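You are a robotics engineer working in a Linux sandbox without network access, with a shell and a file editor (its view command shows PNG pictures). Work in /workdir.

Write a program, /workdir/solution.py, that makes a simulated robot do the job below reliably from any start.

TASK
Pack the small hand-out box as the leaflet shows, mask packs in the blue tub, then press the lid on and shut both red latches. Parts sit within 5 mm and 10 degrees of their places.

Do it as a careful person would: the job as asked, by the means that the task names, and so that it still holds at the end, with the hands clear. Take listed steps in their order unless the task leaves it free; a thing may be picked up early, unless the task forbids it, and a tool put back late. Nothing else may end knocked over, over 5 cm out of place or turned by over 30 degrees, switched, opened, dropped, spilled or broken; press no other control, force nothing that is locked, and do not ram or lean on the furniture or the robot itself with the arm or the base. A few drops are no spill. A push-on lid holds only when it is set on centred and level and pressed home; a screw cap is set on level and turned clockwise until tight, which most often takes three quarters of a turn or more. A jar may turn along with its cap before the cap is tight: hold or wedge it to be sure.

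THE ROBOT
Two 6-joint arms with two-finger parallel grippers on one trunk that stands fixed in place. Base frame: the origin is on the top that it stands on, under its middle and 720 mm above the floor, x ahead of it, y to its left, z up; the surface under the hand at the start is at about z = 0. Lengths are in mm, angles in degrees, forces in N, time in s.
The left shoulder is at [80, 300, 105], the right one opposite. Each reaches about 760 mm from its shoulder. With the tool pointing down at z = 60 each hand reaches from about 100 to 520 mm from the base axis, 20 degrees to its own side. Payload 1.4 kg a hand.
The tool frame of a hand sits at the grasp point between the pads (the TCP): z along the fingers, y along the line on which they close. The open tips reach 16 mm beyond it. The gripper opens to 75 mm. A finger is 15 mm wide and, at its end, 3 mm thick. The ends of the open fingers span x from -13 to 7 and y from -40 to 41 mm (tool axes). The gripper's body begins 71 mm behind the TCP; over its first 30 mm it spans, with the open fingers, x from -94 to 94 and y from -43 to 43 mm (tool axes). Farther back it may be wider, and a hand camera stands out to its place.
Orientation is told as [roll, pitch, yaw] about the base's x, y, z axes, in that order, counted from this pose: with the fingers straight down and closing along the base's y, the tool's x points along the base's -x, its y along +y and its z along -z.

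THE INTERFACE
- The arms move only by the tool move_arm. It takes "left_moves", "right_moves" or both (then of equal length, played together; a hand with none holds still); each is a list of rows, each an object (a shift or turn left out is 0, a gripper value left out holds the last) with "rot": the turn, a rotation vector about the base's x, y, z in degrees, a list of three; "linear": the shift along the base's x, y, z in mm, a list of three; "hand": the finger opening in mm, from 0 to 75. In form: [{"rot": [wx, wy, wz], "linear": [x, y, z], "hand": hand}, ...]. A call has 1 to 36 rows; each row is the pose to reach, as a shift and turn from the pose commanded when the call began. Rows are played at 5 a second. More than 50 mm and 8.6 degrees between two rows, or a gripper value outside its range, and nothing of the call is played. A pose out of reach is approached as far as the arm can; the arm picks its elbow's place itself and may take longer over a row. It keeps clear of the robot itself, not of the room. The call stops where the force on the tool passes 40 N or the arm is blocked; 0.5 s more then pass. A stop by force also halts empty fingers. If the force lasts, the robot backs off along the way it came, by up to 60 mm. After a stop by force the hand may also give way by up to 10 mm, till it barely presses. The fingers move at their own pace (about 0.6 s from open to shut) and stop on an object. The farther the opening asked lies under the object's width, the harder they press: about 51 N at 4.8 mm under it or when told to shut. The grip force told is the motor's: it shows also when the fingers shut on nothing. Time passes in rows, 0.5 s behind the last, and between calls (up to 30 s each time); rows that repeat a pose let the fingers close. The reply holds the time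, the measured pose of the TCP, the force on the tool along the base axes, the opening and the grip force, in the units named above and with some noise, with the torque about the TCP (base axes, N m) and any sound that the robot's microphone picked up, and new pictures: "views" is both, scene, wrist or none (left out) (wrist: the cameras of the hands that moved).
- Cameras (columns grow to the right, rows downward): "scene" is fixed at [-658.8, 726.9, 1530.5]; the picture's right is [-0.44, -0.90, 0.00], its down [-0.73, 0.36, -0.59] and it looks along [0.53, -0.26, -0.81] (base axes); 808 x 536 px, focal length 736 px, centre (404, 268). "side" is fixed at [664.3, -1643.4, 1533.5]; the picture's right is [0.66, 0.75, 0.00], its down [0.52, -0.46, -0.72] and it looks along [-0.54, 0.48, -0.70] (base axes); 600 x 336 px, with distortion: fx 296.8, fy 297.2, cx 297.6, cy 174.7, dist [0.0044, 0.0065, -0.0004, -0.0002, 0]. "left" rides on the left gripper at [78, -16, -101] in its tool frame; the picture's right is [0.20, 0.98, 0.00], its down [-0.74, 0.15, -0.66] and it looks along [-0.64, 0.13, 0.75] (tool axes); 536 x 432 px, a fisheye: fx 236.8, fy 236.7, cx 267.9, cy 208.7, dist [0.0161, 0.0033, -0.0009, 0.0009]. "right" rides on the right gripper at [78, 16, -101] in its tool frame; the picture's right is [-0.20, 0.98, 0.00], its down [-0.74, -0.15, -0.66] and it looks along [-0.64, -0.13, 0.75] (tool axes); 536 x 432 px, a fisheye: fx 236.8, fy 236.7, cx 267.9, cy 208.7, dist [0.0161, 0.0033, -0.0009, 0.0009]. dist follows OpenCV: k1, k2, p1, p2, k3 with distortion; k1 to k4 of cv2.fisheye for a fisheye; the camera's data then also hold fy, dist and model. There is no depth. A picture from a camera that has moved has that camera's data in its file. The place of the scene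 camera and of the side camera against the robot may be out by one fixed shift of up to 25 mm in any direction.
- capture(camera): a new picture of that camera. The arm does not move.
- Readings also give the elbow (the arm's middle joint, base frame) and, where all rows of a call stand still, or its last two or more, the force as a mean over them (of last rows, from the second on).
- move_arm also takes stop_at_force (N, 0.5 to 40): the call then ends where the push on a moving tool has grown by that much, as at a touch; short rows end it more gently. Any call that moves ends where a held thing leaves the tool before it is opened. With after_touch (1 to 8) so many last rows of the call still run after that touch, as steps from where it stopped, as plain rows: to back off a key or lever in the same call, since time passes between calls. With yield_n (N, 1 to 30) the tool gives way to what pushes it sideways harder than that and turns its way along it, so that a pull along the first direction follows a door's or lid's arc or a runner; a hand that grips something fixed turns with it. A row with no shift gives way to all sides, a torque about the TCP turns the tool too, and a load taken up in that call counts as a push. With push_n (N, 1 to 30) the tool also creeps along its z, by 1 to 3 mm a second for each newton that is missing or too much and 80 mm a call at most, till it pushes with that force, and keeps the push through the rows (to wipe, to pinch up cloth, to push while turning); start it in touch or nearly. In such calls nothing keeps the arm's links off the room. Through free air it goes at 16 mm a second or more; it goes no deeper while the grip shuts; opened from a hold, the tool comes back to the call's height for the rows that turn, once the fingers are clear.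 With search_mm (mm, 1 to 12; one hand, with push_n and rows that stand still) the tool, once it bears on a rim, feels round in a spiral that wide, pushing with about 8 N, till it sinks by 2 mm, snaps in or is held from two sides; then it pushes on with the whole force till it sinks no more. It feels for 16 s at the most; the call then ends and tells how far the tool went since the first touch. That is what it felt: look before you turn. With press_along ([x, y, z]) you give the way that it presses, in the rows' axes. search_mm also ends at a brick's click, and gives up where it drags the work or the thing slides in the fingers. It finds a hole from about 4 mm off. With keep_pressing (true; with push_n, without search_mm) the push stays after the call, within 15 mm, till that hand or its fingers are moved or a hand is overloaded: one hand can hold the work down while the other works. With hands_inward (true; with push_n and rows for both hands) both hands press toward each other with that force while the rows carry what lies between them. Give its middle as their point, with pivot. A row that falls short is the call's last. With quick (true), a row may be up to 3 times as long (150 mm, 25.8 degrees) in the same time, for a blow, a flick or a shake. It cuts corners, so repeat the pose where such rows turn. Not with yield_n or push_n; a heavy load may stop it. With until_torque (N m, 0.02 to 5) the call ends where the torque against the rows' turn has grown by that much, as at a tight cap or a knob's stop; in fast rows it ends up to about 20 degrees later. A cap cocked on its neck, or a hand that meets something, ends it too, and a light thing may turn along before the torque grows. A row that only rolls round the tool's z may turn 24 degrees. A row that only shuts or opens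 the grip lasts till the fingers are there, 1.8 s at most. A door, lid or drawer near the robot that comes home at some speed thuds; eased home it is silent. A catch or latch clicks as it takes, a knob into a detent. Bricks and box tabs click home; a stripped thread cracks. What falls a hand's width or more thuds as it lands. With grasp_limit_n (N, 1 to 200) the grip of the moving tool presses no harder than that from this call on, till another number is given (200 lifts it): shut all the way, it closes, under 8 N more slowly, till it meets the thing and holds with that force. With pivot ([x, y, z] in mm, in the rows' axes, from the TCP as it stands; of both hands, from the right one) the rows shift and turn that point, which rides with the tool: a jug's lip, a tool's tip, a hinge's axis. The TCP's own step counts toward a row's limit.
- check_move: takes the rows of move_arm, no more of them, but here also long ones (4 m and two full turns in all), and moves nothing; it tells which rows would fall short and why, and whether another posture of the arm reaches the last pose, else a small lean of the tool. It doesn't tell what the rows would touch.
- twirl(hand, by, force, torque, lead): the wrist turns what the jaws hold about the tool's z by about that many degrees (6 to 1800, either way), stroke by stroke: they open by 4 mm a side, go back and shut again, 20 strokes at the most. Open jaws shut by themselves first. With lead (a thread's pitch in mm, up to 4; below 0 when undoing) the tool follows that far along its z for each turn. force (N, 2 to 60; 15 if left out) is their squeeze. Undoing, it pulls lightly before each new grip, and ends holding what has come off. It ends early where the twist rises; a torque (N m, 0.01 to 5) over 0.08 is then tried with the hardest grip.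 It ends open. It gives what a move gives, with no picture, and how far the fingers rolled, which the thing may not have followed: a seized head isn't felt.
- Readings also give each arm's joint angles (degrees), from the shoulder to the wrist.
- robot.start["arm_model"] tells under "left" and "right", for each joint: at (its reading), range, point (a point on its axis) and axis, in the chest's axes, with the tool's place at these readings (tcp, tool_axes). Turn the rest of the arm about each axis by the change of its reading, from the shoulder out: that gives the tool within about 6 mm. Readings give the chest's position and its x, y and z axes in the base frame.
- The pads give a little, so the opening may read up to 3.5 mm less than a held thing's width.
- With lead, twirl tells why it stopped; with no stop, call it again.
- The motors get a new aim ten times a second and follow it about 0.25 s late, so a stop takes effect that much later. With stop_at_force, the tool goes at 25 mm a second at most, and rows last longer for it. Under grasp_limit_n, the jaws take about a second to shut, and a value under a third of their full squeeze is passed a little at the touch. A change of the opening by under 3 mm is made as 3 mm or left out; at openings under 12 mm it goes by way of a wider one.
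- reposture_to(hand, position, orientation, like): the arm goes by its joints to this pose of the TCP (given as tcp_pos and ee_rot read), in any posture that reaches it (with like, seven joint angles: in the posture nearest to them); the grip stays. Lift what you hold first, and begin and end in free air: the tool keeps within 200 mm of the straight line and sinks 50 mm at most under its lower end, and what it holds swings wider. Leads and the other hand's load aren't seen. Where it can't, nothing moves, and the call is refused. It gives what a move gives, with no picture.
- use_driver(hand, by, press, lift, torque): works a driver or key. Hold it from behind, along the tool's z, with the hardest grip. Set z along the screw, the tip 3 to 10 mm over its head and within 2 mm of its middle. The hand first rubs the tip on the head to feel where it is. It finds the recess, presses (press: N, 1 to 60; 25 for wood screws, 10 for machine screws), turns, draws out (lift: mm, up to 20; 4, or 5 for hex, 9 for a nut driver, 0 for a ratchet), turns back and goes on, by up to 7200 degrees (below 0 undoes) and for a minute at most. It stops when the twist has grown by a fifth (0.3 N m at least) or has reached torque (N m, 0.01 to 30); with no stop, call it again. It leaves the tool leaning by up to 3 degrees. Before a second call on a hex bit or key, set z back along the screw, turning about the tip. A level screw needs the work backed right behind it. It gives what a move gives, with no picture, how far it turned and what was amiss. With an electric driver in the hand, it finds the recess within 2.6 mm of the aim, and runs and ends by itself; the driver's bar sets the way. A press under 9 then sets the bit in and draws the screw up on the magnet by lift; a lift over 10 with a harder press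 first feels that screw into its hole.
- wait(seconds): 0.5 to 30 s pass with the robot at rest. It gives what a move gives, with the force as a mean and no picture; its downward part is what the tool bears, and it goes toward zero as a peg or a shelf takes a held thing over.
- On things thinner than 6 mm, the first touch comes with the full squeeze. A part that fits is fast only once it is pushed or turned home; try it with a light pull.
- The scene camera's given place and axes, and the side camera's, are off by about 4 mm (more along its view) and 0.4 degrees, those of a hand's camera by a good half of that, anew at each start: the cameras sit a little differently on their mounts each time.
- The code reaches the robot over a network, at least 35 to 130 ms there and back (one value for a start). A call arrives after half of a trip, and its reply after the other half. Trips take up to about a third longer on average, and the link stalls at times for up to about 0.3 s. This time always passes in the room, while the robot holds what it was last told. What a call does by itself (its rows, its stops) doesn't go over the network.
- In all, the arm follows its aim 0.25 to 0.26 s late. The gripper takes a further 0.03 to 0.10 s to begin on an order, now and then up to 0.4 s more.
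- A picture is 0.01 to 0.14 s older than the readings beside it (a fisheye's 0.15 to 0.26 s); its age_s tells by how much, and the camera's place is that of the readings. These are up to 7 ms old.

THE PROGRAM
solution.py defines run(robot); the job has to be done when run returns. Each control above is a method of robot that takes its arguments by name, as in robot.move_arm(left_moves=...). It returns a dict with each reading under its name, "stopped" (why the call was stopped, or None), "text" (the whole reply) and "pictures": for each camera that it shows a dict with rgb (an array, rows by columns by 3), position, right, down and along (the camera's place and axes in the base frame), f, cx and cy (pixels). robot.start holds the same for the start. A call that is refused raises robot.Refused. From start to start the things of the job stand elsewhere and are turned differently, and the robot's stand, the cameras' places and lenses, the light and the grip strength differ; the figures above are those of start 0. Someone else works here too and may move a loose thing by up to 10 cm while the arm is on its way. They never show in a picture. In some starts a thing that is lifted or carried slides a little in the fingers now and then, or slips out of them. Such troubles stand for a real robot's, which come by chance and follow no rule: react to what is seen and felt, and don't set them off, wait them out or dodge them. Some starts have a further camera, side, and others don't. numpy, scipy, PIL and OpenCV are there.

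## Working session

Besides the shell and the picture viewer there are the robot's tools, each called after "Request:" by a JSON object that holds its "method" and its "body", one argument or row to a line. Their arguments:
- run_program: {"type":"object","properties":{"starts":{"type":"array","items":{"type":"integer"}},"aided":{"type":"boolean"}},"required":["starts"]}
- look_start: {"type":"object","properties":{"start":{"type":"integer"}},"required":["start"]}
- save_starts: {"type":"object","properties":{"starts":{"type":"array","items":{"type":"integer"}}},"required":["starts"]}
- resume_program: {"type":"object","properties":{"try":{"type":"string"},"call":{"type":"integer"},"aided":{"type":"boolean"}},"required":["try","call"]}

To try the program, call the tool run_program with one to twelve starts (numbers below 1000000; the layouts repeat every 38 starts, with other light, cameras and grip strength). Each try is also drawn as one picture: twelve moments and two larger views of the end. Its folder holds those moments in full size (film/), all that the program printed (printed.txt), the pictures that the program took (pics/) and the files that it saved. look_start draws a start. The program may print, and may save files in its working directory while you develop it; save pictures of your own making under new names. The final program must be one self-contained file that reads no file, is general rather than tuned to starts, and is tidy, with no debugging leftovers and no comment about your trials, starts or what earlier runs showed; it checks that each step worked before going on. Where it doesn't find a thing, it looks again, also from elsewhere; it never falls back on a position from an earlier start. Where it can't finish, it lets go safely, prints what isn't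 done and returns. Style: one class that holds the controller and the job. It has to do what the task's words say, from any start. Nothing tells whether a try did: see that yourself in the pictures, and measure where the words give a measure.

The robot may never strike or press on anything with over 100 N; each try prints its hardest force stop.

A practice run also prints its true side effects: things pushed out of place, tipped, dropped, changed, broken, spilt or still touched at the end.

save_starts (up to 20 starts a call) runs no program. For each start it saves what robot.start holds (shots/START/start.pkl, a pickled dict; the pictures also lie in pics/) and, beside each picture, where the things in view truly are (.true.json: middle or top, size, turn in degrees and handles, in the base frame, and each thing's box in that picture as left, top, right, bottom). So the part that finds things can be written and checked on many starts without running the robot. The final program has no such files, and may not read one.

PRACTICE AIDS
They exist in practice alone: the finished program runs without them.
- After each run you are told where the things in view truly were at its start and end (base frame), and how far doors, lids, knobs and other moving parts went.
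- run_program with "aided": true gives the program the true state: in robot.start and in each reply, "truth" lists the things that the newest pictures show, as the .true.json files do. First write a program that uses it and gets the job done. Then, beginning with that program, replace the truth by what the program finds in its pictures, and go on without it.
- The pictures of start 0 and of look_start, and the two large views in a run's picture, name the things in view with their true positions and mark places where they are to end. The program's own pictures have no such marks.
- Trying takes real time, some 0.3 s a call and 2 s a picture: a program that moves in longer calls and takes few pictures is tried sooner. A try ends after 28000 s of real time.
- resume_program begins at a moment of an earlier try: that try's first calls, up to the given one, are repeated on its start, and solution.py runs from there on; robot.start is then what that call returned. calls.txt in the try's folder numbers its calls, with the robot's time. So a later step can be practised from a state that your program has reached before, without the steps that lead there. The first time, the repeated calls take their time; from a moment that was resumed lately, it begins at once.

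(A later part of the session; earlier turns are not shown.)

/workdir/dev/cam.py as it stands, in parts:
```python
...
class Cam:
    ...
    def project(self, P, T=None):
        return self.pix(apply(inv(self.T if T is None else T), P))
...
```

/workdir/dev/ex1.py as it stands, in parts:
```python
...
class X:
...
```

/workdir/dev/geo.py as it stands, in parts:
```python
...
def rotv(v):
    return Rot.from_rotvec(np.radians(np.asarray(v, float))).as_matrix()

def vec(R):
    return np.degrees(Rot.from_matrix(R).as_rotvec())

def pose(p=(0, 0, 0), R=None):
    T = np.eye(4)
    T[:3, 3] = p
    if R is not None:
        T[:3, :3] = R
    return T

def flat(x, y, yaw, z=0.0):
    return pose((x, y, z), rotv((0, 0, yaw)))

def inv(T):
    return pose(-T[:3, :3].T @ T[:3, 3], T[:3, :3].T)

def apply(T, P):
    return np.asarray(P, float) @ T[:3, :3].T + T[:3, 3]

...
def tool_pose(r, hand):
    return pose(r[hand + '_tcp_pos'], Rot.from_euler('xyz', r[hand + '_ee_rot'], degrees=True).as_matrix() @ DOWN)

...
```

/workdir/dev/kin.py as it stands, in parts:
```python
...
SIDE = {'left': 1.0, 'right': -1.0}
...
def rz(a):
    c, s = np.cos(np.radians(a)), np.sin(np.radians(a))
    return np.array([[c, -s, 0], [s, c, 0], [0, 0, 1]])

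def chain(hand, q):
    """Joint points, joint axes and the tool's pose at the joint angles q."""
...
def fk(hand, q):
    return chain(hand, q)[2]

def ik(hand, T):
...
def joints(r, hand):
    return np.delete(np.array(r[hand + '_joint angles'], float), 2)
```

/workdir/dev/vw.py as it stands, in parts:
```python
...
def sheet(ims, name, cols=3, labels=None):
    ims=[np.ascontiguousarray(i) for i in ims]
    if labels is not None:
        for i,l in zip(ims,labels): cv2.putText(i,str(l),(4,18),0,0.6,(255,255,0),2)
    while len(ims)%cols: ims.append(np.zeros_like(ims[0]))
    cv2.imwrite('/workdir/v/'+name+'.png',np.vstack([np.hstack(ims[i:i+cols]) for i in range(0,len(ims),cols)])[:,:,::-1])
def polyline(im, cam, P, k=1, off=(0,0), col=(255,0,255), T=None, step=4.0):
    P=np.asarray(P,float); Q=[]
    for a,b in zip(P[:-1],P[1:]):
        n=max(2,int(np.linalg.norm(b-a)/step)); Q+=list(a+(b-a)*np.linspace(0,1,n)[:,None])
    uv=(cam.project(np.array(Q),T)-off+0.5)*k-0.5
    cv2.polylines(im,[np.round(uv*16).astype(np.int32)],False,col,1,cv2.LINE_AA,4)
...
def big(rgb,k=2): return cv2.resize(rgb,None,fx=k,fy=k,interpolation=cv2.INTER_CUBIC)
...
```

View /workdir/v/a.png

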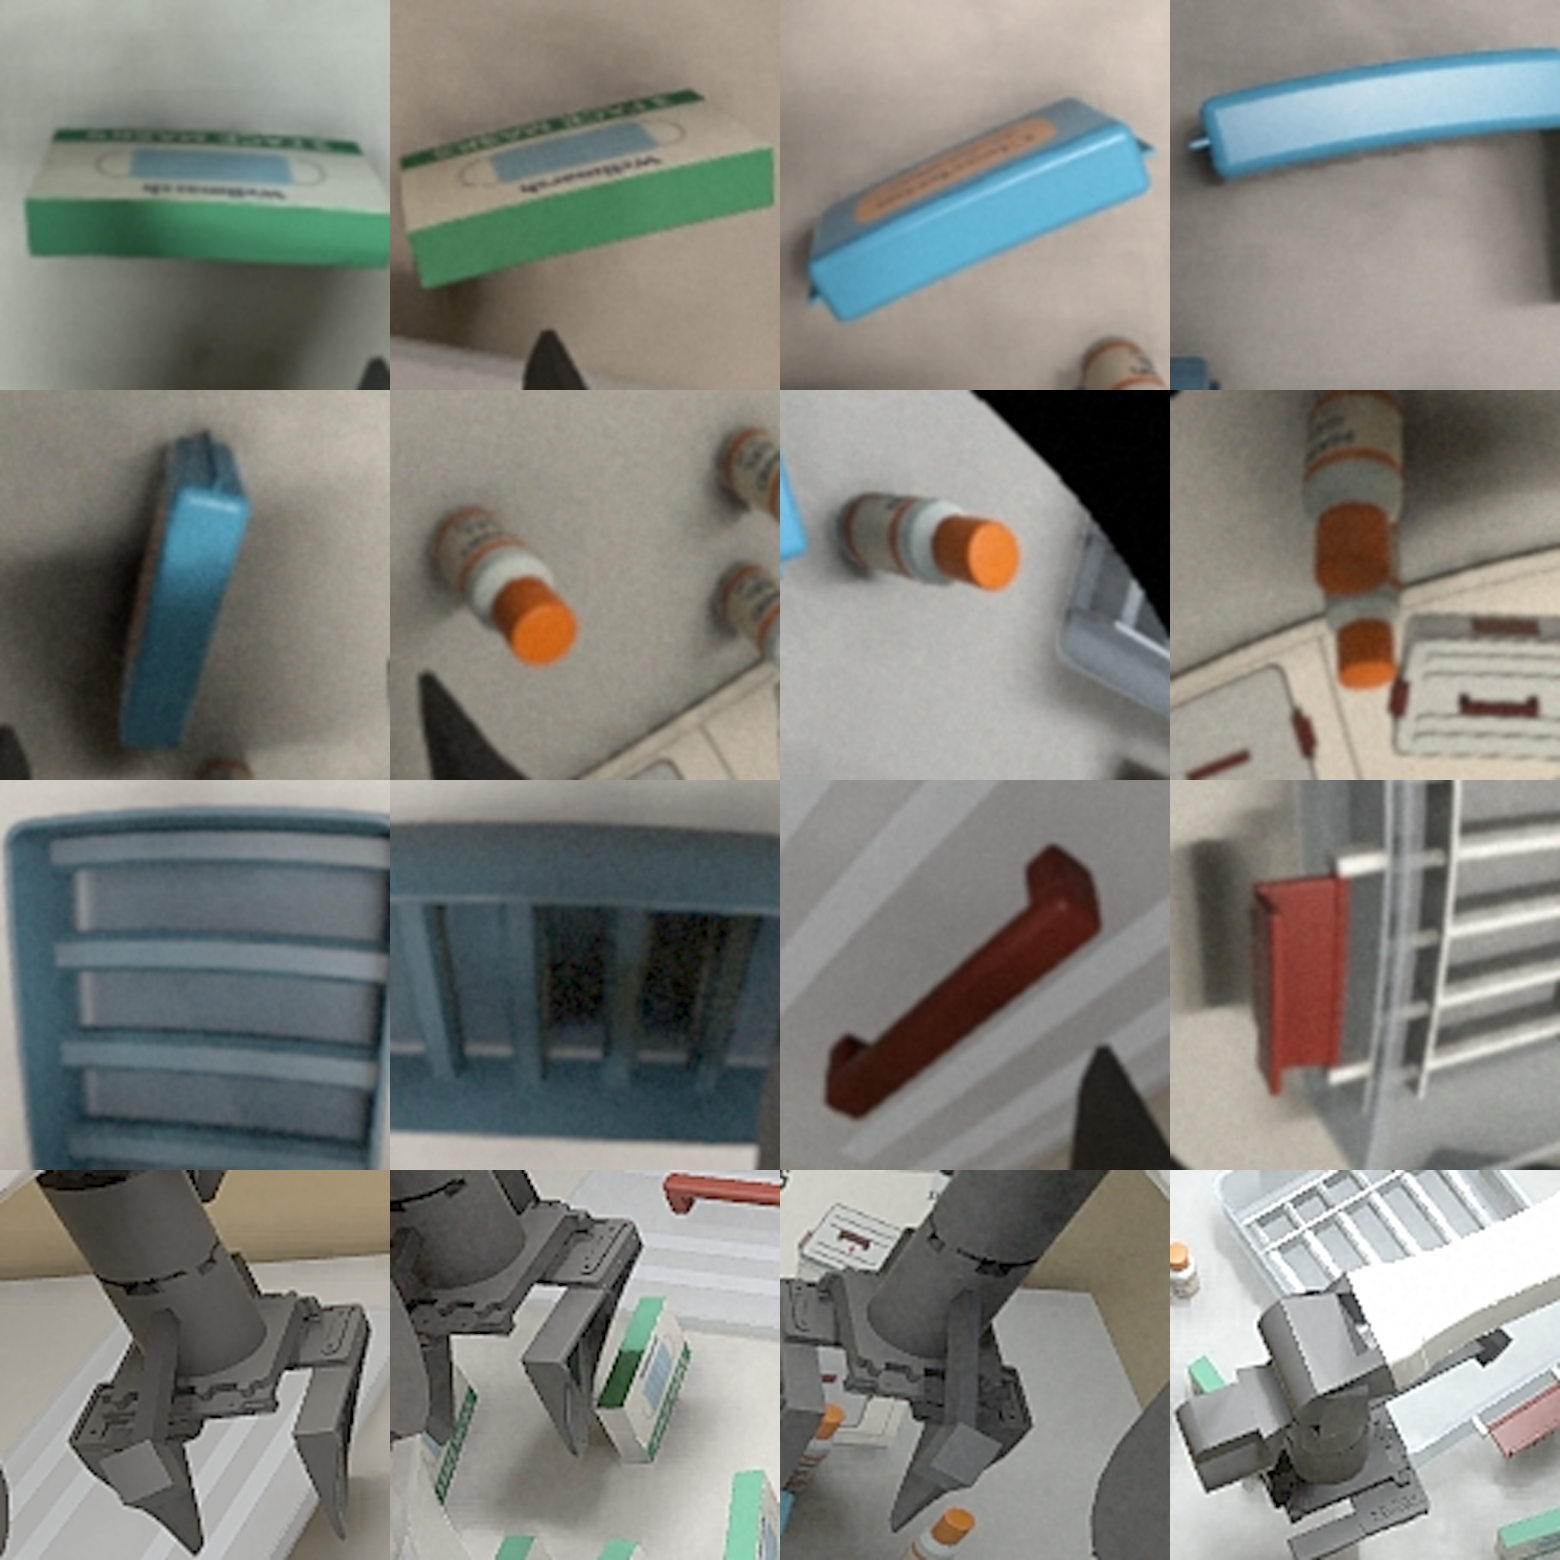

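```bash
cd /workdir/dev; cat > vis.py <<'EOF'
from cam import *
GREY, GREEN, BLUE, ORANGE, RED, DARK = range(6)

def channels(rgb):
    im = cv2.GaussianBlur(rgb.astype(np.float32), (0, 0), 0.7)
    s = im[:250:4, ::4].reshape(-1, 3)
    g = s.mean(1)
    s = s[(g > 0.5 * np.percentile(g, 90)) & (s.max(1) < 250)]
    c = s / s.mean(1, keepdims=True)
    w = np.median(c[np.ptp(c, axis=1) < 0.36], 0)
    for tol in (0.12, 0.06):
        w = np.median(c[np.abs(c - w).max(1) < tol], 0)
    level = np.median(s[np.abs(c - w).max(1) < 0.06].mean(1))
    R, G, B = cv2.split(im / (w * level).astype(np.float32))
    Y = (R + G + B) / 3
    n = cv2.GaussianBlur(Y, (0, 0), 3) + 0.1
    ch = np.stack([Y / (cv2.GaussianBlur(Y, (0, 0), 12) + 0.1), (G - R - np.maximum(B - G, 0) * 2) / n, (B - R) / n,
                   (R - B) / n, (R - G) / n, -Y / (cv2.GaussianBlur(Y, (0, 0), 8) + 0.1)])
    return ch, (R, G, B)

def rounded(l, w, r, z, n=4):
    a = np.radians(np.linspace(0, 90, n))
    q = np.c_[l - r + r * np.cos(a), w - r + r * np.sin(a)]
    q = np.vstack([q, q[::-1] * (-1, 1), -q, q[::-1] * (1, -1)])
    return np.c_[q, np.full(len(q), float(z))]

def ring(r, z, n=20):
    a = np.arange(n) * 2 * np.pi / n
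    return np.c_[r * np.cos(a), r * np.sin(a), np.full(n, float(z))]

def hull_order(V, eye):
    d = V.mean(0) - eye
    d /= np.linalg.norm(d)
    u = np.cross(d, (0.31, 0.52, 0.8)); u /= np.linalg.norm(u)
    Q = (V - eye) @ np.column_stack([u, np.cross(d, u), d])
    return cv2.convexHull((1000 * Q[:, :2] / np.maximum(Q[:, 2:], 1)).astype(np.float32), returnPoints=False).ravel()

def spread(V, idx, step, closed=True):
    """Index pairs and fractions of points spaced along a polyline."""
    a, b = (idx, np.roll(idx, -1)) if closed else (idx[:-1], idx[1:])
    L = np.linalg.norm(V[b] - V[a], axis=1)
    cum = np.r_[0, np.cumsum(L)]
    n = max(1, int(cum[-1] / step))
    s = (np.arange(n) + 0.5) * cum[-1] / n
    k = np.searchsorted(cum, s) - 1
    return a[k], b[k], (s - cum[k]) / L[k]

def profiles(img, uv, n, offs):
    xy = (uv[:, None] + n[:, None] * offs[..., None]).astype(np.float32)
    return cv2.remap(img, xy[..., 0], xy[..., 1], cv2.INTER_LINEAR, borderMode=cv2.BORDER_REPLICATE)

def respond(img, uv, n, half, offs):
    """half = 0: a step down along n. Else a bright line of that half width."""
    offs = np.broadcast_to(offs, (len(uv), len(offs)))
    def fall(o):
        return profiles(img, uv, n, o - 0.8) - profiles(img, uv, n, o + 0.8)
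    if not np.any(half):
        return np.maximum(fall(offs), 0)
    h = np.maximum(half, 1.2)[:, None]
    return np.sqrt(np.maximum(fall(offs + h), 0) * np.maximum(-fall(offs - h), 0))

def peak(resp, offs, sigma):
    k = np.clip(np.argmax(resp * np.exp(-0.5 * (offs / sigma) ** 2), 1), 1, len(offs) - 2)
    i = np.arange(len(k))
    for _ in range(2):
        k = np.clip(k + (resp[i, k + 1] > resp[i, k]) - (resp[i, k - 1] > resp[i, k]) * 1, 1, len(offs) - 2)
    a, b, c = resp[i, k - 1], resp[i, k], resp[i, k + 1]
    good = (b >= a) & (b >= c)
    return offs[k] + np.clip(0.5 * (a - c) / np.minimum(a - 2 * b + c, -1e-6), -1, 1) * (offs[1] - offs[0]), b * good
EOF
cat > ba1.py <<'EOF'
from vw import *
from vis import *
import sys
from scipy.optimize import least_squares
G0=dict(xa=-21.4,xb=86.9,xc=118.8,wz=30,rx=148,ry=105,rz=72,rr=12,fx=137.6,fy=95.9,fz=4,pitch=33,ribz=26,ribz2=26,
        wl=47,ww=10.5,wr=3,capr=10,capz=52,tl=56,tw=95,tr=8,tbl=53,tbw=92,tp=33,tz=24,mz=56,mw=9,ml=50,wh=56,bh=66,th=44)
def parts(name,G):
    if 'hand-out' in name:
        out=[(GREY,2.3,rounded(G['rx'],G['ry'],G['rr'],G['rz']),True),(GREY,1.5,rounded(G['fx'],G['fy'],8,G['fz']),True)]
        out+=[(GREY,1.5,np.array([[G[k],-92,G['wz']],[G[k],92,G['wz']]]),False) for k in ('xa','xb','xc')]
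        for j in np.arange(-2.5,3):
            y=j*G['pitch']
            out.append((GREY,3.5,np.array([[-12,y,G['ribz']],[78,y,G['ribz']]]),False))
            out.append((GREY,2.5,np.array([[95,y,G['ribz2']],[111,y,G['ribz2']]]),False))
        return out
    if 'face' in name: return [(GREEN,0,rounded(G['ml'],G['mw'],0.1,G['mz'],2),None)]
    if 'wipes' in name:
        r=G['wr']; return [(BLUE,0,np.vstack([rounded(G['wl']-i,G['ww']-i,r-i+0.5,z,3) for i,z in ((r,0),(0.3*r,0.3*r),(0,r),(0,G['wh']-r),(0.3*r,G['wh']-0.3*r),(r,G['wh']))]),None)]
    if 'bottle' in name: return [(ORANGE,0,np.vstack([ring(G['capr'],G['capz']),ring(G['capr'],G['bh'])]),None)]
    if 'tub' in name:
        out=[(DARK,0,np.vstack([rounded(G['tl'],G['tw'],G['tr'],G['th']),rounded(G['tbl'],G['tbw'],G['tr'],0)]),None)]
        for j in np.arange(-2.5,3): out.append((GREY,4,np.array([[-40,j*G['tp'],G['tz']],[40,j*G['tp'],G['tz']]]),False))
        return out
class S: pass
def valid_mask(rgb,hand):
    m=np.zeros(rgb.shape[:2],np.uint8); cv2.circle(m,(268,209),262,1,-1); m[:3]=0
    P=np.array([(196,158),(206,165),(188,322),(262,315),(308,310),(322,182),(340,182),(400,255),(425,325),(400,432),(130,432),(80,272),(140,208)])
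    if hand=='right': P[:,0]=532-P[:,0]
    f=np.zeros_like(m); cv2.fillPoly(f,[P],1)
    return (m>0)&(cv2.dilate(f,np.ones((13,13)))==0)
def samples(s,things,G):
    out=[]
    for ti,t in enumerate(things):
        F=t['F']; eye=apply(inv(F),s.T[:3,3])
        if np.linalg.norm(eye)>(480 if s.hand!='scene' else 1200): continue
        for pi,(ch,half,V,closed) in enumerate(parts(t['name'],G)):
            idx=hull_order(V,eye) if closed is None else np.arange(len(V))
            a,b,f=spread(V,idx,3.0 if ch==ORANGE else 5.0,closed is not False)
            P=apply(F,V[a]+(V[b]-V[a])*f[:,None]); D=(V[b]-V[a])@F[:3,:3].T; D/=np.linalg.norm(D,axis=1,keepdims=True)
            uv=s.cam.project(P,s.T); tg=s.cam.project(P+D,s.T)-uv; ln=np.linalg.norm(tg,axis=1); n=np.c_[tg[:,1],-tg[:,0]]/ln[:,None]
            if closed is None and np.sum((uv-uv.mean(0))*n)<0: n=-n
            iu=np.round(uv).astype(int); H,W=s.ok.shape
            ok=(iu[:,0]>0)&(iu[:,0]<W)&(iu[:,1]>0)&(iu[:,1]<H); ok[ok]=s.ok[iu[ok,1],iu[ok,0]]
            if ok.sum()<2: continue
            hp=half*s.cam.f[0]/np.linalg.norm(P-s.T[:3,3],axis=1)
            out.append(dict(ti=ti,pi=pi,ch=ch,a=a[ok],b=b[ok],f=f[ok],P=P[ok],uv=uv[ok],n=n[ok],half=hp[ok],d=np.linalg.norm(P-s.T[:3,3],axis=1)[ok]))
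    return out
def measure(s,things,G,reach):
    offs=np.arange(-reach,reach+.1,0.5); ms=samples(s,things,G)
    for m in ms:
        o,v=peak(respond(s.ch[m['ch']],m['uv'],m['n'],m['half'],offs),offs,reach*0.7)
        m['z']=m['uv']+m['n']*o[:,None]; m['w']=np.clip(v/0.12,0,1)*(v>0.03)
    return ms
def coarse(s,things,G):
    ms=samples(s,things,G); offs=np.arange(-30,30.1,0.5)
    R=np.vstack([np.minimum(respond(s.ch[m['ch']],m['uv'],m['n'],m['half'],offs),0.15) for m in ms]); R=cv2.GaussianBlur(R.astype(np.float32),(0,1),2)
    P=np.vstack([m['P'] for m in ms]); n=np.vstack([m['n'] for m in ms]); uv=np.vstack([m['uv'] for m in ms])
    J=np.stack([np.sum((s.cam.project(P,pert(s.T,d))-uv)*n,1) for d in np.eye(6)],1)
    rng=np.random.default_rng(0); c=np.zeros(6); sg=np.array([8,8,6,2.5,2.5,2.5]); X=rng.normal(size=(6000,6))*sg
    for it in range(7):
        sc=R[np.arange(len(R)),np.clip(np.round((X@J.T+30)*2).astype(int),0,120)].sum(1)-0.05*((X/[8,8,6,2.5,2.5,2.5])**2).sum(1)
        top=X[np.argsort(-sc)[:40]]; sg=sg*0.55; X=np.vstack([top,top[rng.integers(0,40,2500)]+rng.normal(size=(2500,6))*sg])
    s.T=pert(s.T,top[0])
def pert(T,d): return pose(T[:3,3]+d[:3],rotv(d[3:])@T[:3,:3])
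def resid(s,ms,things,G,T):
    out=[];cache={}
    for m in ms:
        t=things[m['ti']]
        if t['name'] not in cache: cache[t['name']]=parts(t['name'],G)
        V=cache[t['name']][m['pi']][2]
        P=apply(t['F'],V[m['a']]+(V[m['b']]-V[m['a']])*m['f'][:,None])
        out.append(np.sum((s.cam.project(P,T)-m['z'])*m['n'],1))
    return np.concatenate(out)
def load(path):
    log=pickle.load(open(path,'rb')); shots=[]
    things=[dict(name=t['name'],x0=np.array([*t['centre'][:2],t['yaw']])) for t in log[0]['r']['truth']]
    for t in things: t['x']=t['x0'].copy(); t['F']=flat(*t['x'])
    for i,e in enumerate(log):
        for h,p in e['r']['pictures'].items():
            if h=='side' or (h=='scene' and p['position'][0]<-200): continue
            s=S(); s.i=i; s.hand=h; s.cam=Cam(p); s.T=s.cam.T; s.ch,_=channels(p['rgb']); s.e=e; s.prev=log[max(i-1,0)]
            s.ok=valid_mask(p['rgb'],h) if h!='scene' else np.ones(p['rgb'].shape[:2],bool); shots.append(s)
    return shots,things
def adjust(shots,things,G,free,reach,c=1.0):
    ng=len(free); nt=3*len(things); N=ng+nt+6*len(shots); H=np.zeros((N,N)); g=np.zeros(N); tot=[]
    for k,key in enumerate(free): H[k,k]+=1/9; g[k]+=(G[key]-G0[key])/9
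    for k,t in enumerate(things):
        j=ng+3*k+np.arange(3); H[j,j]+=30; g[j]+=30*(t['x']-t['x0'])
    for si,s in enumerate(shots):
        j=ng+nt+6*si+np.arange(6); w=1/np.array([10,10,10,4,4,4.])**2; H[j,j]+=w; g[j]+=w*np.r_[s.T[:3,3]-s.cam.T[:3,3],vec(s.T[:3,:3]@s.cam.T[:3,:3].T)]
        ms=s.ms=measure(s,things,G,reach); r=resid(s,ms,things,G,s.T); cols=[]; idx=[]
        for k,key in enumerate(free): cols.append((resid(s,ms,things,{**G,key:G[key]+0.05},s.T)-r)/0.05); idx.append(k)
        ti=np.concatenate([[m['ti']]*len(m['w']) for m in ms])
        for a in range(3):
            d=(resid(s,ms,[{**t,'F':flat(*(t['x']+np.eye(3)[a]*0.05))} for t in things],G,s.T)-r)/0.05
            for k in set(ti): cols.append(d*(ti==k)); idx.append(ng+3*k+a)
        for a in range(6): cols.append((resid(s,ms,things,G,pert(s.T,np.eye(6)[a]*0.02))-r)/0.02); idx.append(j[a])
        J=np.array(cols).T; w=np.concatenate([m['w'] for m in ms])/(1+(r/c)**2)**2
        H[np.ix_(idx,idx)]+=J.T@(J*w[:,None]); g[idx]+=J.T@(w*r); s.q=(w.sum(),np.sqrt((w*r*r).sum()/w.sum())); s.H=(J.T@(J*w[:,None]))[-6:,-6:]; s.r=r; s.w=w
    d=-np.linalg.solve(H,g)*1.3
    for k,key in enumerate(free): G[key]+=d[k]
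    for k,t in enumerate(things): t['x']=t['x']+d[ng+3*k:][:3]; t['F']=flat(*t['x'])
    for si,s in enumerate(shots): s.T=pert(s.T,d[ng+nt+6*si:][:6])
def show(s,k=1.5):
    im=big(s.cam.rgb[:300,:536],k); o=0
    for m in s.ms:
        for z,w in zip(m['uv'],s.w[o:o+len(m['w'])]): cv2.circle(im,tuple(np.round(((z+.5)*k-.5)*16).astype(int)),16,(255,0,255) if w>0.3 else (255,255,0),-1,cv2.LINE_AA,4)
        o+=len(m['w'])
    return im
if __name__=='__main__':
    shots,things=load('../runs/005_start3/log.pkl'); G=dict(G0)
    shots=[s for s in shots if s.i not in (14,15,16,17,19,21,22)]
    for s in shots: coarse(s,things,G)
    for it in range(4): adjust(shots,things,G,[],5,2.5)
    free=[k for k in G if k not in('mz',)]
    for it in range(16): adjust(shots,things,G,free,4 if it<8 else 3,1.5 if it<8 else 1.0)
    print({k:round(float(v),1) for k,v in G.items()})
    for s in shots: print(s.i,s.hand,s.T[:3,3]-s.cam.T[:3,3],vec(s.T[:3,:3]@s.cam.T[:3,:3].T),np.array(s.q))
    print([ (t['x']-t['x0']).round(1).tolist() for t in things])
    sheet([show(s) for s in shots if s.i in (6,12,18,25,29,30)],'a',2)
    for s in shots: s.ch=s.ok=None
    pickle.dump((G,[s.__dict__ for s in shots],things),open('ba1.pkl','wb'))
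EOF
time python3 ba1.py
```

```text
{'xa': -20.5, 'xb': 87.2, 'xc': 119.3, 'wz': 27.7, 'rx': 146.9, 'ry': 105.0, 'rz': 73.4, 'rr': 13.8, 'fx': 137.5, 'fy': 94.8, 'fz': 7.9, 'pitch': 33.9, 'ribz': 20.6, 'ribz2': 22.6, 'wl': 46.0, 'ww': 10.8, 'wr': 5.7, 'capr': 8.7, 'capz': 50.3, 'tl': 55.8, 'tw': 94.7, 'tr': 6.1, 'tbl': 52.7, 'tbw': 92.5, 'tp': 34.0, 'tz': 18.7, 'mz': 56.0, 'mw': 8.5, 'ml': 49.3, 'wh': 56.7, 'bh': 65.6, 'th': 41.7}
0 scene [-12.44  -2.15  -7.71] [-0.28  0.24  0.07] [934.99   0.28]
0 right [-5.83 -1.19 -5.74] [ 2.85 -3.8  -0.41] [339.01   0.38]
0 left [9.25 1.3  0.46] [-0.1   3.82  0.44] [225.81   0.27]
2 left [ 8.12  1.37 -1.64] [-0.34  4.14  0.36] [288.64   0.25]
3 left [10.64  5.19 -2.55] [4.17 1.96 0.49] [361.31   0.26]
4 left [12.06  5.8  -0.58] [3.71 1.75 0.54] [365.21   0.29]
5 left [14.18  6.54  0.48] [3.9  2.02 0.64] [339.6    0.37]
6 left [10.98  7.72 -5.73] [3.72 2.46 0.26] [567.07   0.3 ]
7 left [13.02  4.91  0.1 ] [4.29 1.89 0.69] [392.87   0.3 ]
8 left [ 10.51   9.98 -11.1 ] [3.59 2.61 0.31] [291.85   0.38]
9 left [ 9.91  4.77 -9.15] [4.12 2.   0.76] [441.97   0.32]
10 left [ 9.34  5.39 -0.98] [2.56 3.33 0.46] [323.73   0.27]
11 left [ 9.58  6.72 -1.92] [2.56 3.39 0.64] [234.61   0.33]
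12 left [  7.86   5.34 -12.5 ] [2.26 3.58 0.21] [281.12   0.28]
13 left [  9.52   4.92 -10.13] [2.52 3.51 0.84] [271.78   0.32]
18 left [ 8.08 -1.26 -0.55] [-1.79  2.96  0.59] [99.54  0.3 ]
20 right [-3.12  1.48 -1.29] [ 2.22 -3.52  0.59] [194.44   0.39]
23 right [-9.2  10.14 -1.86] [ 3.35 -0.04  0.68] [365.5    0.29]
24 right [-10.23   8.43  -6.68] [ 3.6  -0.11 -0.16] [290.62   0.34]
25 right [-8.94  7.01 -8.3 ] [ 3.46 -0.03 -0.33] [342.71   0.34]
26 right [-10.3    5.88 -10.31] [ 3.38  0.66 -0.65] [379.13   0.35]
27 right [-8.54  7.23 -3.4 ] [ 3.5  -0.57 -0.12] [553.17   0.34]
28 right [-7.91  4.14 -6.61] [ 3.62 -1.45 -0.57] [403.53   0.34]
29 right [-5.67  0.88 -6.05] [ 2.67 -3.77 -0.55] [376.62   0.37]
30 right [-8.56 -6.28 -5.5 ] [ 0.7  -4.99 -0.61] [122.44   0.41]
[[0.2, 0.1, -0.3], [0.2, -0.0, 0.2], [-0.0, -0.1, 0.1], [-0.2, 0.0, -0.1], [-0.1, -0.2, -0.0], [-0.2, 0.3, -0.3], [-0.1, 0.1, 0.1], [-0.1, -0.1, -0.0], [-0.1, -0.2, -0.0], [0.2, -0.1, -0.0], [0.0, -0.1, 0.0], [0.0, 0.0, -0.1], [0.0, 0.1, -0.1], [-0.0, -0.0, 0.0], [-0.0, 0.0, -0.0], [0.1, 0.1, -0.0]]
real	0m28.674s
user	0m53.108s
sys	0m0.549s
```

View /workdir/v/a.png

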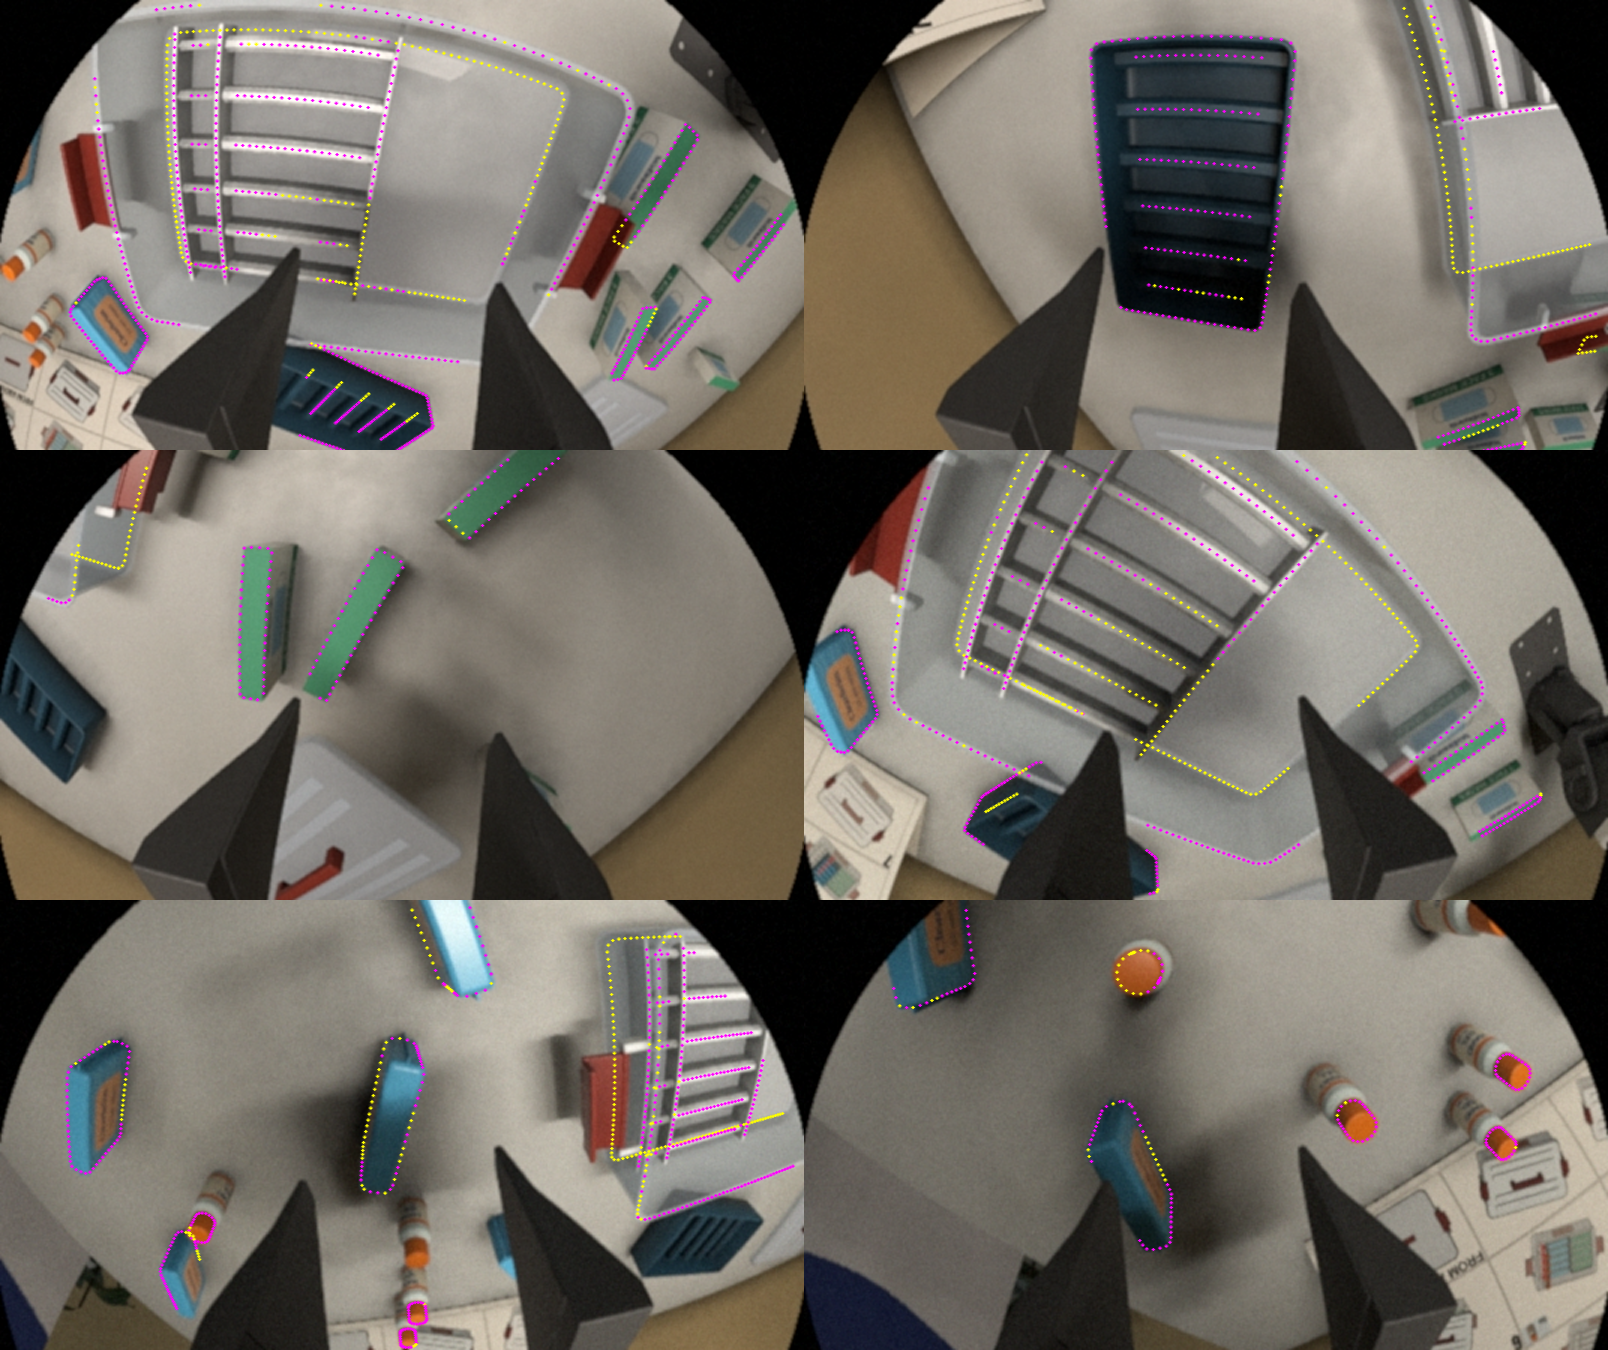

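```bash
cd /workdir/dev; cat > err1.py <<'EOF'
from vw import *
from scipy.optimize import least_squares
G,shots,things=pickle.load(open('ba1.pkl','rb'))
for h in ('left','right'):
    ss=[s for s in shots if s['hand']==h]
    Ms=[inv(tool_pose(s['e']['r'],h))@s['cam'].T for s in ss]
    M=pose(np.mean([m[:3,3] for m in Ms],0),Rot.from_matrix([m[:3,:3] for m in Ms]).mean().as_matrix())
    print(h,M[:3,3],vec(M[:3,:3]),np.std([m[:3,3] for m in Ms],0),np.std([vec(m[:3,:3]) for m in Ms],0))
    for s in ss:
        s['q']=ik(h,s['cam'].T@inv(M)); qt=ik(h,s['T']@inv(M))
        s['dq']=s['q']-joints(s['prev']['r'],h)
        print(s['i'],s['q'].round(0),qt-s['q'],s['q']-joints(s['e']['r'],h))
    def model(s,x):
        return fk(h,s['q']+x[:6])@M@pose(x[6:9],rotv(x[9:12]))
    def res(x):
        out=[x[6:9]/2,x[9:12]/0.3,x[:6]/3]
        for s in ss:
            T=model(s,x); out.append(np.r_[(T[:3,3]-s['T'][:3,3])/0.7,vec(T[:3,:3]@s['T'][:3,:3].T)/0.2])
        return np.concatenate(out)
    r=least_squares(res,np.zeros(12)); print(r.x); print(r.fun[12:].reshape(-1,6)*[.7,.7,.7,.2,.2,.2])
EOF
python3 err1.py
```

```text
left [ 78.47 -15.97 -99.35] [-34.29 -27.97  74.68] [0.46 0.47 0.15] [0.06 0.07 0.03]
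0 [ 0. 25. 77. 78. 90.  1.] [-0.35  4.45 -4.74  4.11 -0.11  0.08] [-0.09  0.01 -0.06  0.   -0.03 -0.06]
2 [-0. -1. 77. 79. 90.  0.] [-0.5   3.91 -2.48  2.71 -0.33 -0.01] [-0.07 -0.09  0.05  0.02 -0.01  0.02]
3 [54. -1. 77. 79. 90.  0.] [-2.19  2.76 -1.02  2.78  0.23 -1.94] [ 0.06 -0.25  0.22 -0.05 -0.01 -0.  ]
4 [54.  9. 84. 84. 90.  0.] [-2.37  2.53 -1.01  2.5   0.82 -1.86] [-0.01 -0.06  0.08 -0.03 -0.07 -0.03]
5 [54. 33. 63. 84. 90. -0.] [-2.17  3.61 -3.73  4.45  0.8  -1.51] [ 0.06 -0.09  0.12 -0.04 -0.05  0.04]
6 [48. 19. 75. 84. 90. 53.] [-2.02  2.64 -1.5   3.27  0.74 -1.77] [-0.06 -0.02 -0.02 -0.03 -0.06 -0.07]
7 [ 58.  21.  71.  85.  90. -35.] [-2.17  3.4  -2.66  3.87  0.71 -1.49] [-0.03 -0.1   0.13 -0.09 -0.06 -0.05]
8 [47. 20. 77. 80. 90. 93.] [-2.13  2.3  -1.31  3.41  0.6  -1.83] [-0.05  0.    0.17 -0.07 -0.03 -0.15]
9 [ 57.  11.  78.  77.  92. -92.] [-1.74  2.73 -1.24  3.02  0.39 -1.08] [-0.   -0.4   0.45 -0.17 -0.15  0.01]
10 [30. 31. 51. 80. 90. -0.] [-1.24  5.34 -7.05  5.86  0.36 -0.91] [-0.02 -0.1   0.23 -0.07 -0.01 -0.05]
11 [30. 41. 49. 73. 90. -0.] [-1.33  6.21 -9.05  7.05  0.36 -0.8 ] [-0.01 -0.1   0.24 -0.04 -0.01  0.02]
12 [24. 41. 46. 77. 89. 84.] [-0.92  5.   -6.77  5.97  0.41 -0.84] [-0.13 -0.15  0.2   0.02 -0.07 -0.16]
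13 [ 35.  40.  47.  76.  91. -84.] [-1.19  6.06 -8.29  6.54 -0.02 -0.35] [-0.01 -0.4   0.8  -0.39 -0.14 -0.01]
18 [-20.   6.  91.  84.  90.   1.] [ 0.35  3.14 -1.66  1.9  -0.72  0.92] [-0.02  0.11 -0.08 -0.03 -0.01 -0.09]
[-1.36  2.69 -2.05  3.33  0.31 -0.89 -0.09  1.    2.62  0.08 -0.03 -0.02]
[[-5.15  7.61 -1.49  0.3   0.23  0.02]
 [-3.94  5.84  2.54  0.87 -0.08  0.25]
 [-2.36 -4.35  3.44 -0.58 -0.01  0.16]
 [-3.01 -5.6   2.34 -0.31  0.45 -0.04]
 [-4.38 -3.66 -3.   -0.53  0.23 -0.16]
 [-0.26 -3.7   0.95 -0.65  0.07  0.23]
 [-4.92 -4.28 -1.22 -0.68  0.02 -0.21]
 [-0.28 -3.71  0.2  -0.58 -0.1   0.18]
 [-3.31 -3.63  2.21 -0.42 -0.24 -0.19]
 [-2.11  2.21 -3.52 -0.14 -0.04  0.11]
 [-3.22  2.6  -4.31 -0.15 -0.09 -0.08]
 [-0.18  6.64 -3.62 -0.26 -0.18  0.36]
 [-4.4   2.47 -1.48  0.26 -0.5  -0.27]
 [-5.19  9.64  3.53  0.57  0.91 -0.16]]
right [  78.05   15.83 -100.84] [-29.44 -36.22  96.84] [0.43 0.17 0.11] [0.06 0.04 0.03]
0 [ 0. 25. 73. 82. 90.  1.] [-0.84 -3.77  5.1  -5.1  -2.88 -0.32] [ 0.03  0.05 -0.15  0.02  0.02  0.05]
20 [ 0. -1. 77. 79. 90. -0.] [-0.45 -2.87  2.51 -3.16 -2.45  0.08] [-0.02  0.13 -0.06 -0.03  0.02 -0.02]
23 [54. -1. 78. 78. 90. -0.] [ 2.27 -1.17  1.18 -2.82 -0.94  2.26] [-0.02 -0.08  0.06  0.05 -0.01 -0.01]
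24 [54.  9. 84. 83. 90. -0.] [ 1.88 -1.63  2.25 -3.66 -1.78  2.21] [ 0.01 -0.08  0.03  0.03 -0.02 -0.03]
25 [54. 33. 63. 85. 90.  0.] [ 1.15 -1.98  3.79 -4.67 -1.94  1.55] [-0.01 -0.02  0.03  0.   -0.    0.02]
26 [ 60.  18.  75.  84.  90. -53.] [ 1.32 -1.5   2.77 -3.92 -2.09  2.11] [-0.09 -0.13  0.19  0.02 -0.11 -0.09]
27 [50. 21. 71. 85. 90. 35.] [ 1.38 -2.05  3.25 -4.28 -1.66  1.64] [ 0.02  0.08 -0.04  0.01 -0.02  0.01]
28 [35. 22. 81. 77. 90.  1.] [ 0.67 -2.88  4.08 -4.51 -2.07  1.28] [-0.05 -0.01 -0.01  0.01 -0.01 -0.03]
29 [  0.  -6. 107.  79.  90.   1.] [-0.84 -3.3   2.68 -3.14 -2.7  -0.2 ] [-0.01  0.12 -0.09  0.04  0.06  0.05]
30 [-30.  36.  59.  85.  90.   1.] [-2.04 -4.02  6.01 -5.9  -3.21 -1.3 ] [ 0.02  0.03 -0.09  0.05  0.02  0.02]
[ 0.54 -1.64  2.2  -3.02 -2.17  0.94 -1.22 -1.86  0.3  -0.75  0.13  0.2 ]
[[ 3.95  7.24  0.58 -0.56  0.59 -0.01]
 [ 3.49  3.89 -4.36  0.27  0.32  0.06]
 [ 5.07 -6.7  -3.85  0.71  0.19 -0.03]
 [ 4.72 -6.76 -0.24  0.39  0.11 -0.11]
 [ 3.08 -4.3   3.98  0.49 -0.02 -0.08]
 [ 5.65 -4.27  2.    0.56  0.43  0.38]
 [ 2.38 -4.19  1.99  0.09 -0.02 -0.21]
 [ 2.63 -0.58  1.04  0.09  0.12  0.14]
 [ 3.04  3.86 -3.13 -0.4   0.54  0.13]
 [10.87 12.37  1.52 -0.33  1.06  0.2 ]]
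```

```bash
cd /workdir/dev; cat > err1.py <<'EOF'
from vw import *
from scipy.optimize import least_squares
G,shots,things=pickle.load(open('ba1.pkl','rb'))
def grav(h,q):
    P,A,T=chain(h,q)
    pts=[(1,(P[1]+P[2])/2,1.47),(2,(P[2]+P[3])/2,0.98),(3,P[4],0.47),(4,P[4]+T[:3,2]*30,0.4),(5,P[4]+T[:3,2]*80+T[:3,0]*10,0.7)]
    return np.array([sum(np.cross(p-P[j],[0,0,-9.81e-3*m])@A[j] for k,p,m in pts if k>=j) for j in range(6)])
for h in ('left','right'):
    ss=[s for s in shots if s['hand']==h]
    Ms=[inv(tool_pose(s['e']['r'],h))@s['cam'].T for s in ss]
    M=pose(np.mean([m[:3,3] for m in Ms],0),Rot.from_matrix([m[:3,:3] for m in Ms]).mean().as_matrix())
    for s in ss:
        s['q']=ik(h,s['cam'].T@inv(M)); s['g']=grav(h,s['q'])
        A=s['cam'].T@inv(M); B=s['T']@inv(M); s['dq']=s['q']-joints(s['prev']['r'],h)
        print(s['i'],s['q'].round(0),B[:3,3]-A[:3,3],rz(SIDE[h]*s['q'][0])@vec(B[:3,:3]@A[:3,:3].T),s['g'][1:4],np.sign(s['dq'].round(0)))
    for name,use in (('shift',[1,1,1,1,0,0,0,0]),('shift+rot',[1,1,1,1,1,0,0,0]),('shift+grav',[1,1,1,1,0,1,0,0]),('shift+grav+back',[1,1,1,1,0,1,1,0]),('shift+gain',[1,1,1,1,0,0,0,1]),('all',[1]*8)):
        sg=np.concatenate([np.full(n,v*u+1e-6) for n,v,u in zip((6,3,3,3,3,6,6,6),(3,2,0.3,15,1,0.3,0.3,0.02),use)])
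        def model(s,x):
            return pose(x[12:15],rotv(x[15:18]))@fk(h,s['q']+x[:6]+x[18:24]*s['g']+x[24:30]*np.tanh(s['dq'])+x[30:36]*(s['q']-[0,20,70,80,90,0]))@M@pose(x[6:9],rotv(x[9:12]))
        def res(y):
            out=[y]
            for s in ss:
                T=model(s,y*sg); d=np.r_[(T[:3,3]-s['T'][:3,3]),vec(T[:3,:3]@s['T'][:3,:3].T)]
                C=np.linalg.inv(s['H'])*1.0+np.diag([.3,.3,.3,.1,.1,.1])**2
                out.append(np.linalg.solve(np.linalg.cholesky(C),d)); s['d']=d
            return np.concatenate(out)
        r=least_squares(res,np.zeros(36)); res(r.x); print(name,round(r.cost,1),np.sqrt(np.mean([s['d']**2 for s in ss],0))); print('   ',(r.x*sg)[sg>1e-5])
EOF
python3 err1.py
```

```text
0 [ 0. 25. 77. 78. 90.  1.] [ 2.36  1.7  -4.61] [-0.12  3.82  0.44] [ 8.57  5.04 -0.05] [0. 0. 0. 0. 0. 0.]
2 [-0. -1. 77. 79. 90.  0.] [ 3.57  1.7  -9.74] [-0.32  4.14  0.36] [5.08 5.22 0.7 ] [-1. -1.  0.  1.  0. -1.]
3 [54. -1. 77. 79. 90.  0.] [  9.23  10.32 -11.03] [0.88 4.53 0.49] [5.05 5.22 0.7 ] [1. 0. 0. 0. 0. 0.]
4 [54.  9. 84. 84. 90.  0.] [ 9.6  12.67 -6.04] [0.78 4.03 0.54] [6.41 5.04 0.04] [0. 1. 1. 1. 0. 0.]
5 [54. 33. 63. 84. 90. -0.] [11.17 14.09 -5.06] [0.68 4.34 0.64] [ 9.58  4.99 -0.05] [ 0.  1. -1.  0.  0.  0.]
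6 [48. 19. 75. 84. 90. 53.] [ 6.62 14.51 -7.57] [0.67 4.41 0.26] [7.78 5.06 0.04] [-1. -1.  1.  0.  0.  1.]
7 [ 58.  21.  71.  85.  90. -35.] [10.76 12.42 -6.33] [0.64 4.64 0.69] [8.08 5.04 0.04] [ 1.  1. -1.  1.  0. -1.]
8 [47. 20. 77. 80. 90. 93.] [ 5.62 16.45 -8.91] [0.53 4.41 0.31] [8.11 5.15 0.09] [-1. -1.  1. -1.  0.  1.]
9 [ 57.  11.  78.  77.  92. -92.] [  7.46  11.13 -12.59] [0.54 4.54 0.76] [6.98 5.37 0.45] [ 1. -1.  1. -1.  1. -1.]
10 [30. 31. 51. 80. 90. -0.] [ 5.29  9.51 -8.24] [0.54 4.17 0.46] [9.62 5.22 0.48] [-1.  1. -1.  1. -1.  1.]
11 [30. 41. 49. 73. 90. -0.] [ 5.46 11.2  -9.18] [0.5  4.22 0.64] [11.02  5.4   0.45] [ 0.  1. -1. -1.  0.  0.]
12 [24. 41. 46. 77. 89. 84.] [  1.42   9.43 -13.04] [0.58 4.19 0.21] [10.94  5.38  0.52] [-1. -1. -1.  1. -1.  1.]
13 [ 35.  40.  47.  76.  91. -84.] [  5.2    8.91 -13.84] [0.03 4.32 0.84] [10.87  5.4   0.51] [ 1. -1.  1. -1.  1. -1.]
18 [-20.   6.  91.  84.  90.   1.] [ 2.39 -3.78 -5.18] [-0.68  3.39  0.59] [ 5.81  4.98 -0.07] [-1. -1.  1.  1.  1. -1.]
shift 183.3 [1.02 1.14 0.89 0.39 0.39 0.2 ]
    [ 0.02  0.13  0.68  3.57  0.39  0.41  1.41  2.12  0.83 -0.14  0.01 -0.09 16.94 -0.32 -5.77]
shift+rot 99.6 [0.82 0.94 1.04 0.18 0.26 0.2 ]
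    [-0.42  0.97  0.11  4.1  -0.03  0.35  1.48  1.02  1.79 -0.19  0.06 -0.05 17.62  0.37 -7.1  -0.12 -0.92 -0.36]
shift+grav 180.2 [1.01 1.1  0.9  0.39 0.37 0.2 ]
    [ 0.02  0.15 -0.67  3.55  0.38  0.4   1.4   1.65  1.4  -0.14  0.02 -0.09 16.92 -0.35 -5.11  0.   -0.01  0.27  0.02 -0.32  0.14]
shift+grav+back 137.7 [1.03 1.07 0.75 0.35 0.38 0.11]
    [-0.01  0.32 -0.44  3.95  0.43  0.37  1.44  1.17  2.18 -0.01  0.01 -0.1  16.45 -0.34 -5.69 -0.   -0.01  0.1   0.06 -0.17 -0.   -0.11 -0.    0.06 -0.06 -0.24 -0.18]
shift+gain 162.6 [1.03 1.02 0.95 0.39 0.37 0.11]
    [ 0.01  0.14  0.77  3.46  0.4   0.38  1.46  2.09  0.65 -0.16  0.   -0.1  16.88 -0.59 -5.46 -0.   -0.   -0.    0.01  0.03 -0.  ]
all 45.2 [0.7  0.68 0.76 0.14 0.18 0.08]
    [-0.5   0.84  0.69  3.18 -0.05  0.23  1.47  1.51  1.62 -0.06  0.09 -0.03 17.41 -0.4  -4.76 -0.12 -0.99 -0.35 -0.   -0.02  0.08  0.27 -0.07  0.01 -0.08 -0.04  0.05 -0.11 -0.14 -0.13 -0.    0.   -0.01
  0.03  0.01 -0.  ]
0 [ 0. 25. 73. 82. 90.  1.] [ 0.58  3.1  -1.  ] [ 2.83 -3.81 -0.41] [ 8.6   5.01 -0.06] [0. 0. 0. 0. 0. 0.]
20 [ 0. -1. 77. 79. 90. -0.] [0.37 4.78 5.3 ] [ 2.2  -3.53  0.59] [5.05 5.22 0.71] [ 1. -1. -1.  0. -1. -1.]
23 [54. -1. 78. 78. 90. -0.] [-10.18  14.29   3.21] [ 1.91 -2.75  0.68] [5.01 5.23 0.71] [ 1.  0. -1.  1.  0.  0.]
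24 [54.  9. 84. 83. 90. -0.] [-9.88 14.12 -2.68] [ 2.02 -2.98 -0.16] [6.42 5.06 0.05] [0. 1. 1. 1. 0. 0.]
25 [54. 33. 63. 85. 90.  0.] [-8.56 12.62 -4.87] [ 2.01 -2.82 -0.33] [ 9.56  4.98 -0.06] [ 0.  1. -1.  1.  0.  0.]
26 [ 60.  18.  75.  84.  90. -53.] [-10.44  11.69  -5.17] [ 2.26 -2.6  -0.65] [7.72 5.06 0.04] [ 1. -1.  1. -1.  0. -1.]
27 [50. 21. 71. 85. 90. 35.] [-7.55 12.96 -1.88] [ 1.82 -3.04 -0.12] [8.11 5.04 0.05] [-1.  1. -1.  1.  0.  1.]
28 [35. 22. 81. 77. 90.  1.] [-5.07  9.66 -2.59] [ 2.12 -3.28 -0.57] [ 8.26  5.02 -0.07] [-1.  1.  1. -1.  0. -1.]
29 [  0.  -6. 107.  79.  90.   1.] [ 0.66  4.7  -1.44] [ 2.66 -3.78 -0.55] [ 4.18  5.02 -0.07] [-1. -1.  1.  1.  0.  0.]
30 [-30.  36.  59.  85.  90.   1.] [-0.61 -5.76 -0.6 ] [ 3.08 -3.99 -0.61] [ 9.92  4.98 -0.06] [-1.  1. -1.  1.  0.  0.]
shift 198.4 [0.63 0.68 1.09 0.38 0.42 0.16]
    [ -0.66   0.54   0.01  -3.34  -2.15  -0.1    1.03  -0.26  -0.59  -0.38   0.32   0.21 -14.76  -1.02   1.33]
shift+rot 35.0 [0.66 0.54 0.74 0.13 0.17 0.15]
    [ -0.52   0.91  -0.05  -3.25  -2.86  -0.18   0.91  -0.31  -0.71  -0.27   0.17   0.08 -10.34  -1.99  -2.5   -0.26  -0.91  -0.31]
shift+grav 195.8 [0.69 0.61 1.06 0.37 0.42 0.16]
    [ -0.66   0.57   0.26  -3.63  -2.14  -0.1    0.99  -1.34   0.48  -0.4    0.33   0.22 -14.79  -1.08   4.13  -0.    -0.01   0.01   0.27  -0.02   0.01]
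shift+grav+back 184.6 [0.64 0.55 1.06 0.38 0.4  0.1 ]
    [ -0.62   0.93  -0.2   -3.39  -2.18  -0.11   0.71  -2.01  -0.05  -0.42   0.29   0.2  -14.69  -1.05   3.45   0.    -0.03   0.02   0.3   -0.01   0.     0.06   0.07   0.07  -0.01   0.01  -0.21]
shift+gain 188.1 [0.62 0.65 1.13 0.38 0.42 0.08]
    [ -0.72   0.46   0.37  -3.62  -2.14  -0.09   0.97   0.05  -1.63  -0.36   0.32   0.21 -14.02  -0.72   1.46   0.    -0.    -0.    -0.     0.01  -0.01]
all 22.3 [0.58 0.48 0.57 0.13 0.17 0.07]
    [-0.59  0.84  1.19 -3.67 -2.91 -0.2   0.74 -0.84 -0.7  -0.22  0.12  0.05 -9.75 -1.69 -0.7  -0.28 -0.92 -0.3   0.   -0.   -0.15  0.25 -0.   -0.   -0.01 -0.06  0.01 -0.05  0.02 -0.08  0.    0.01 -0.
  0.01  0.01 -0.  ]
```

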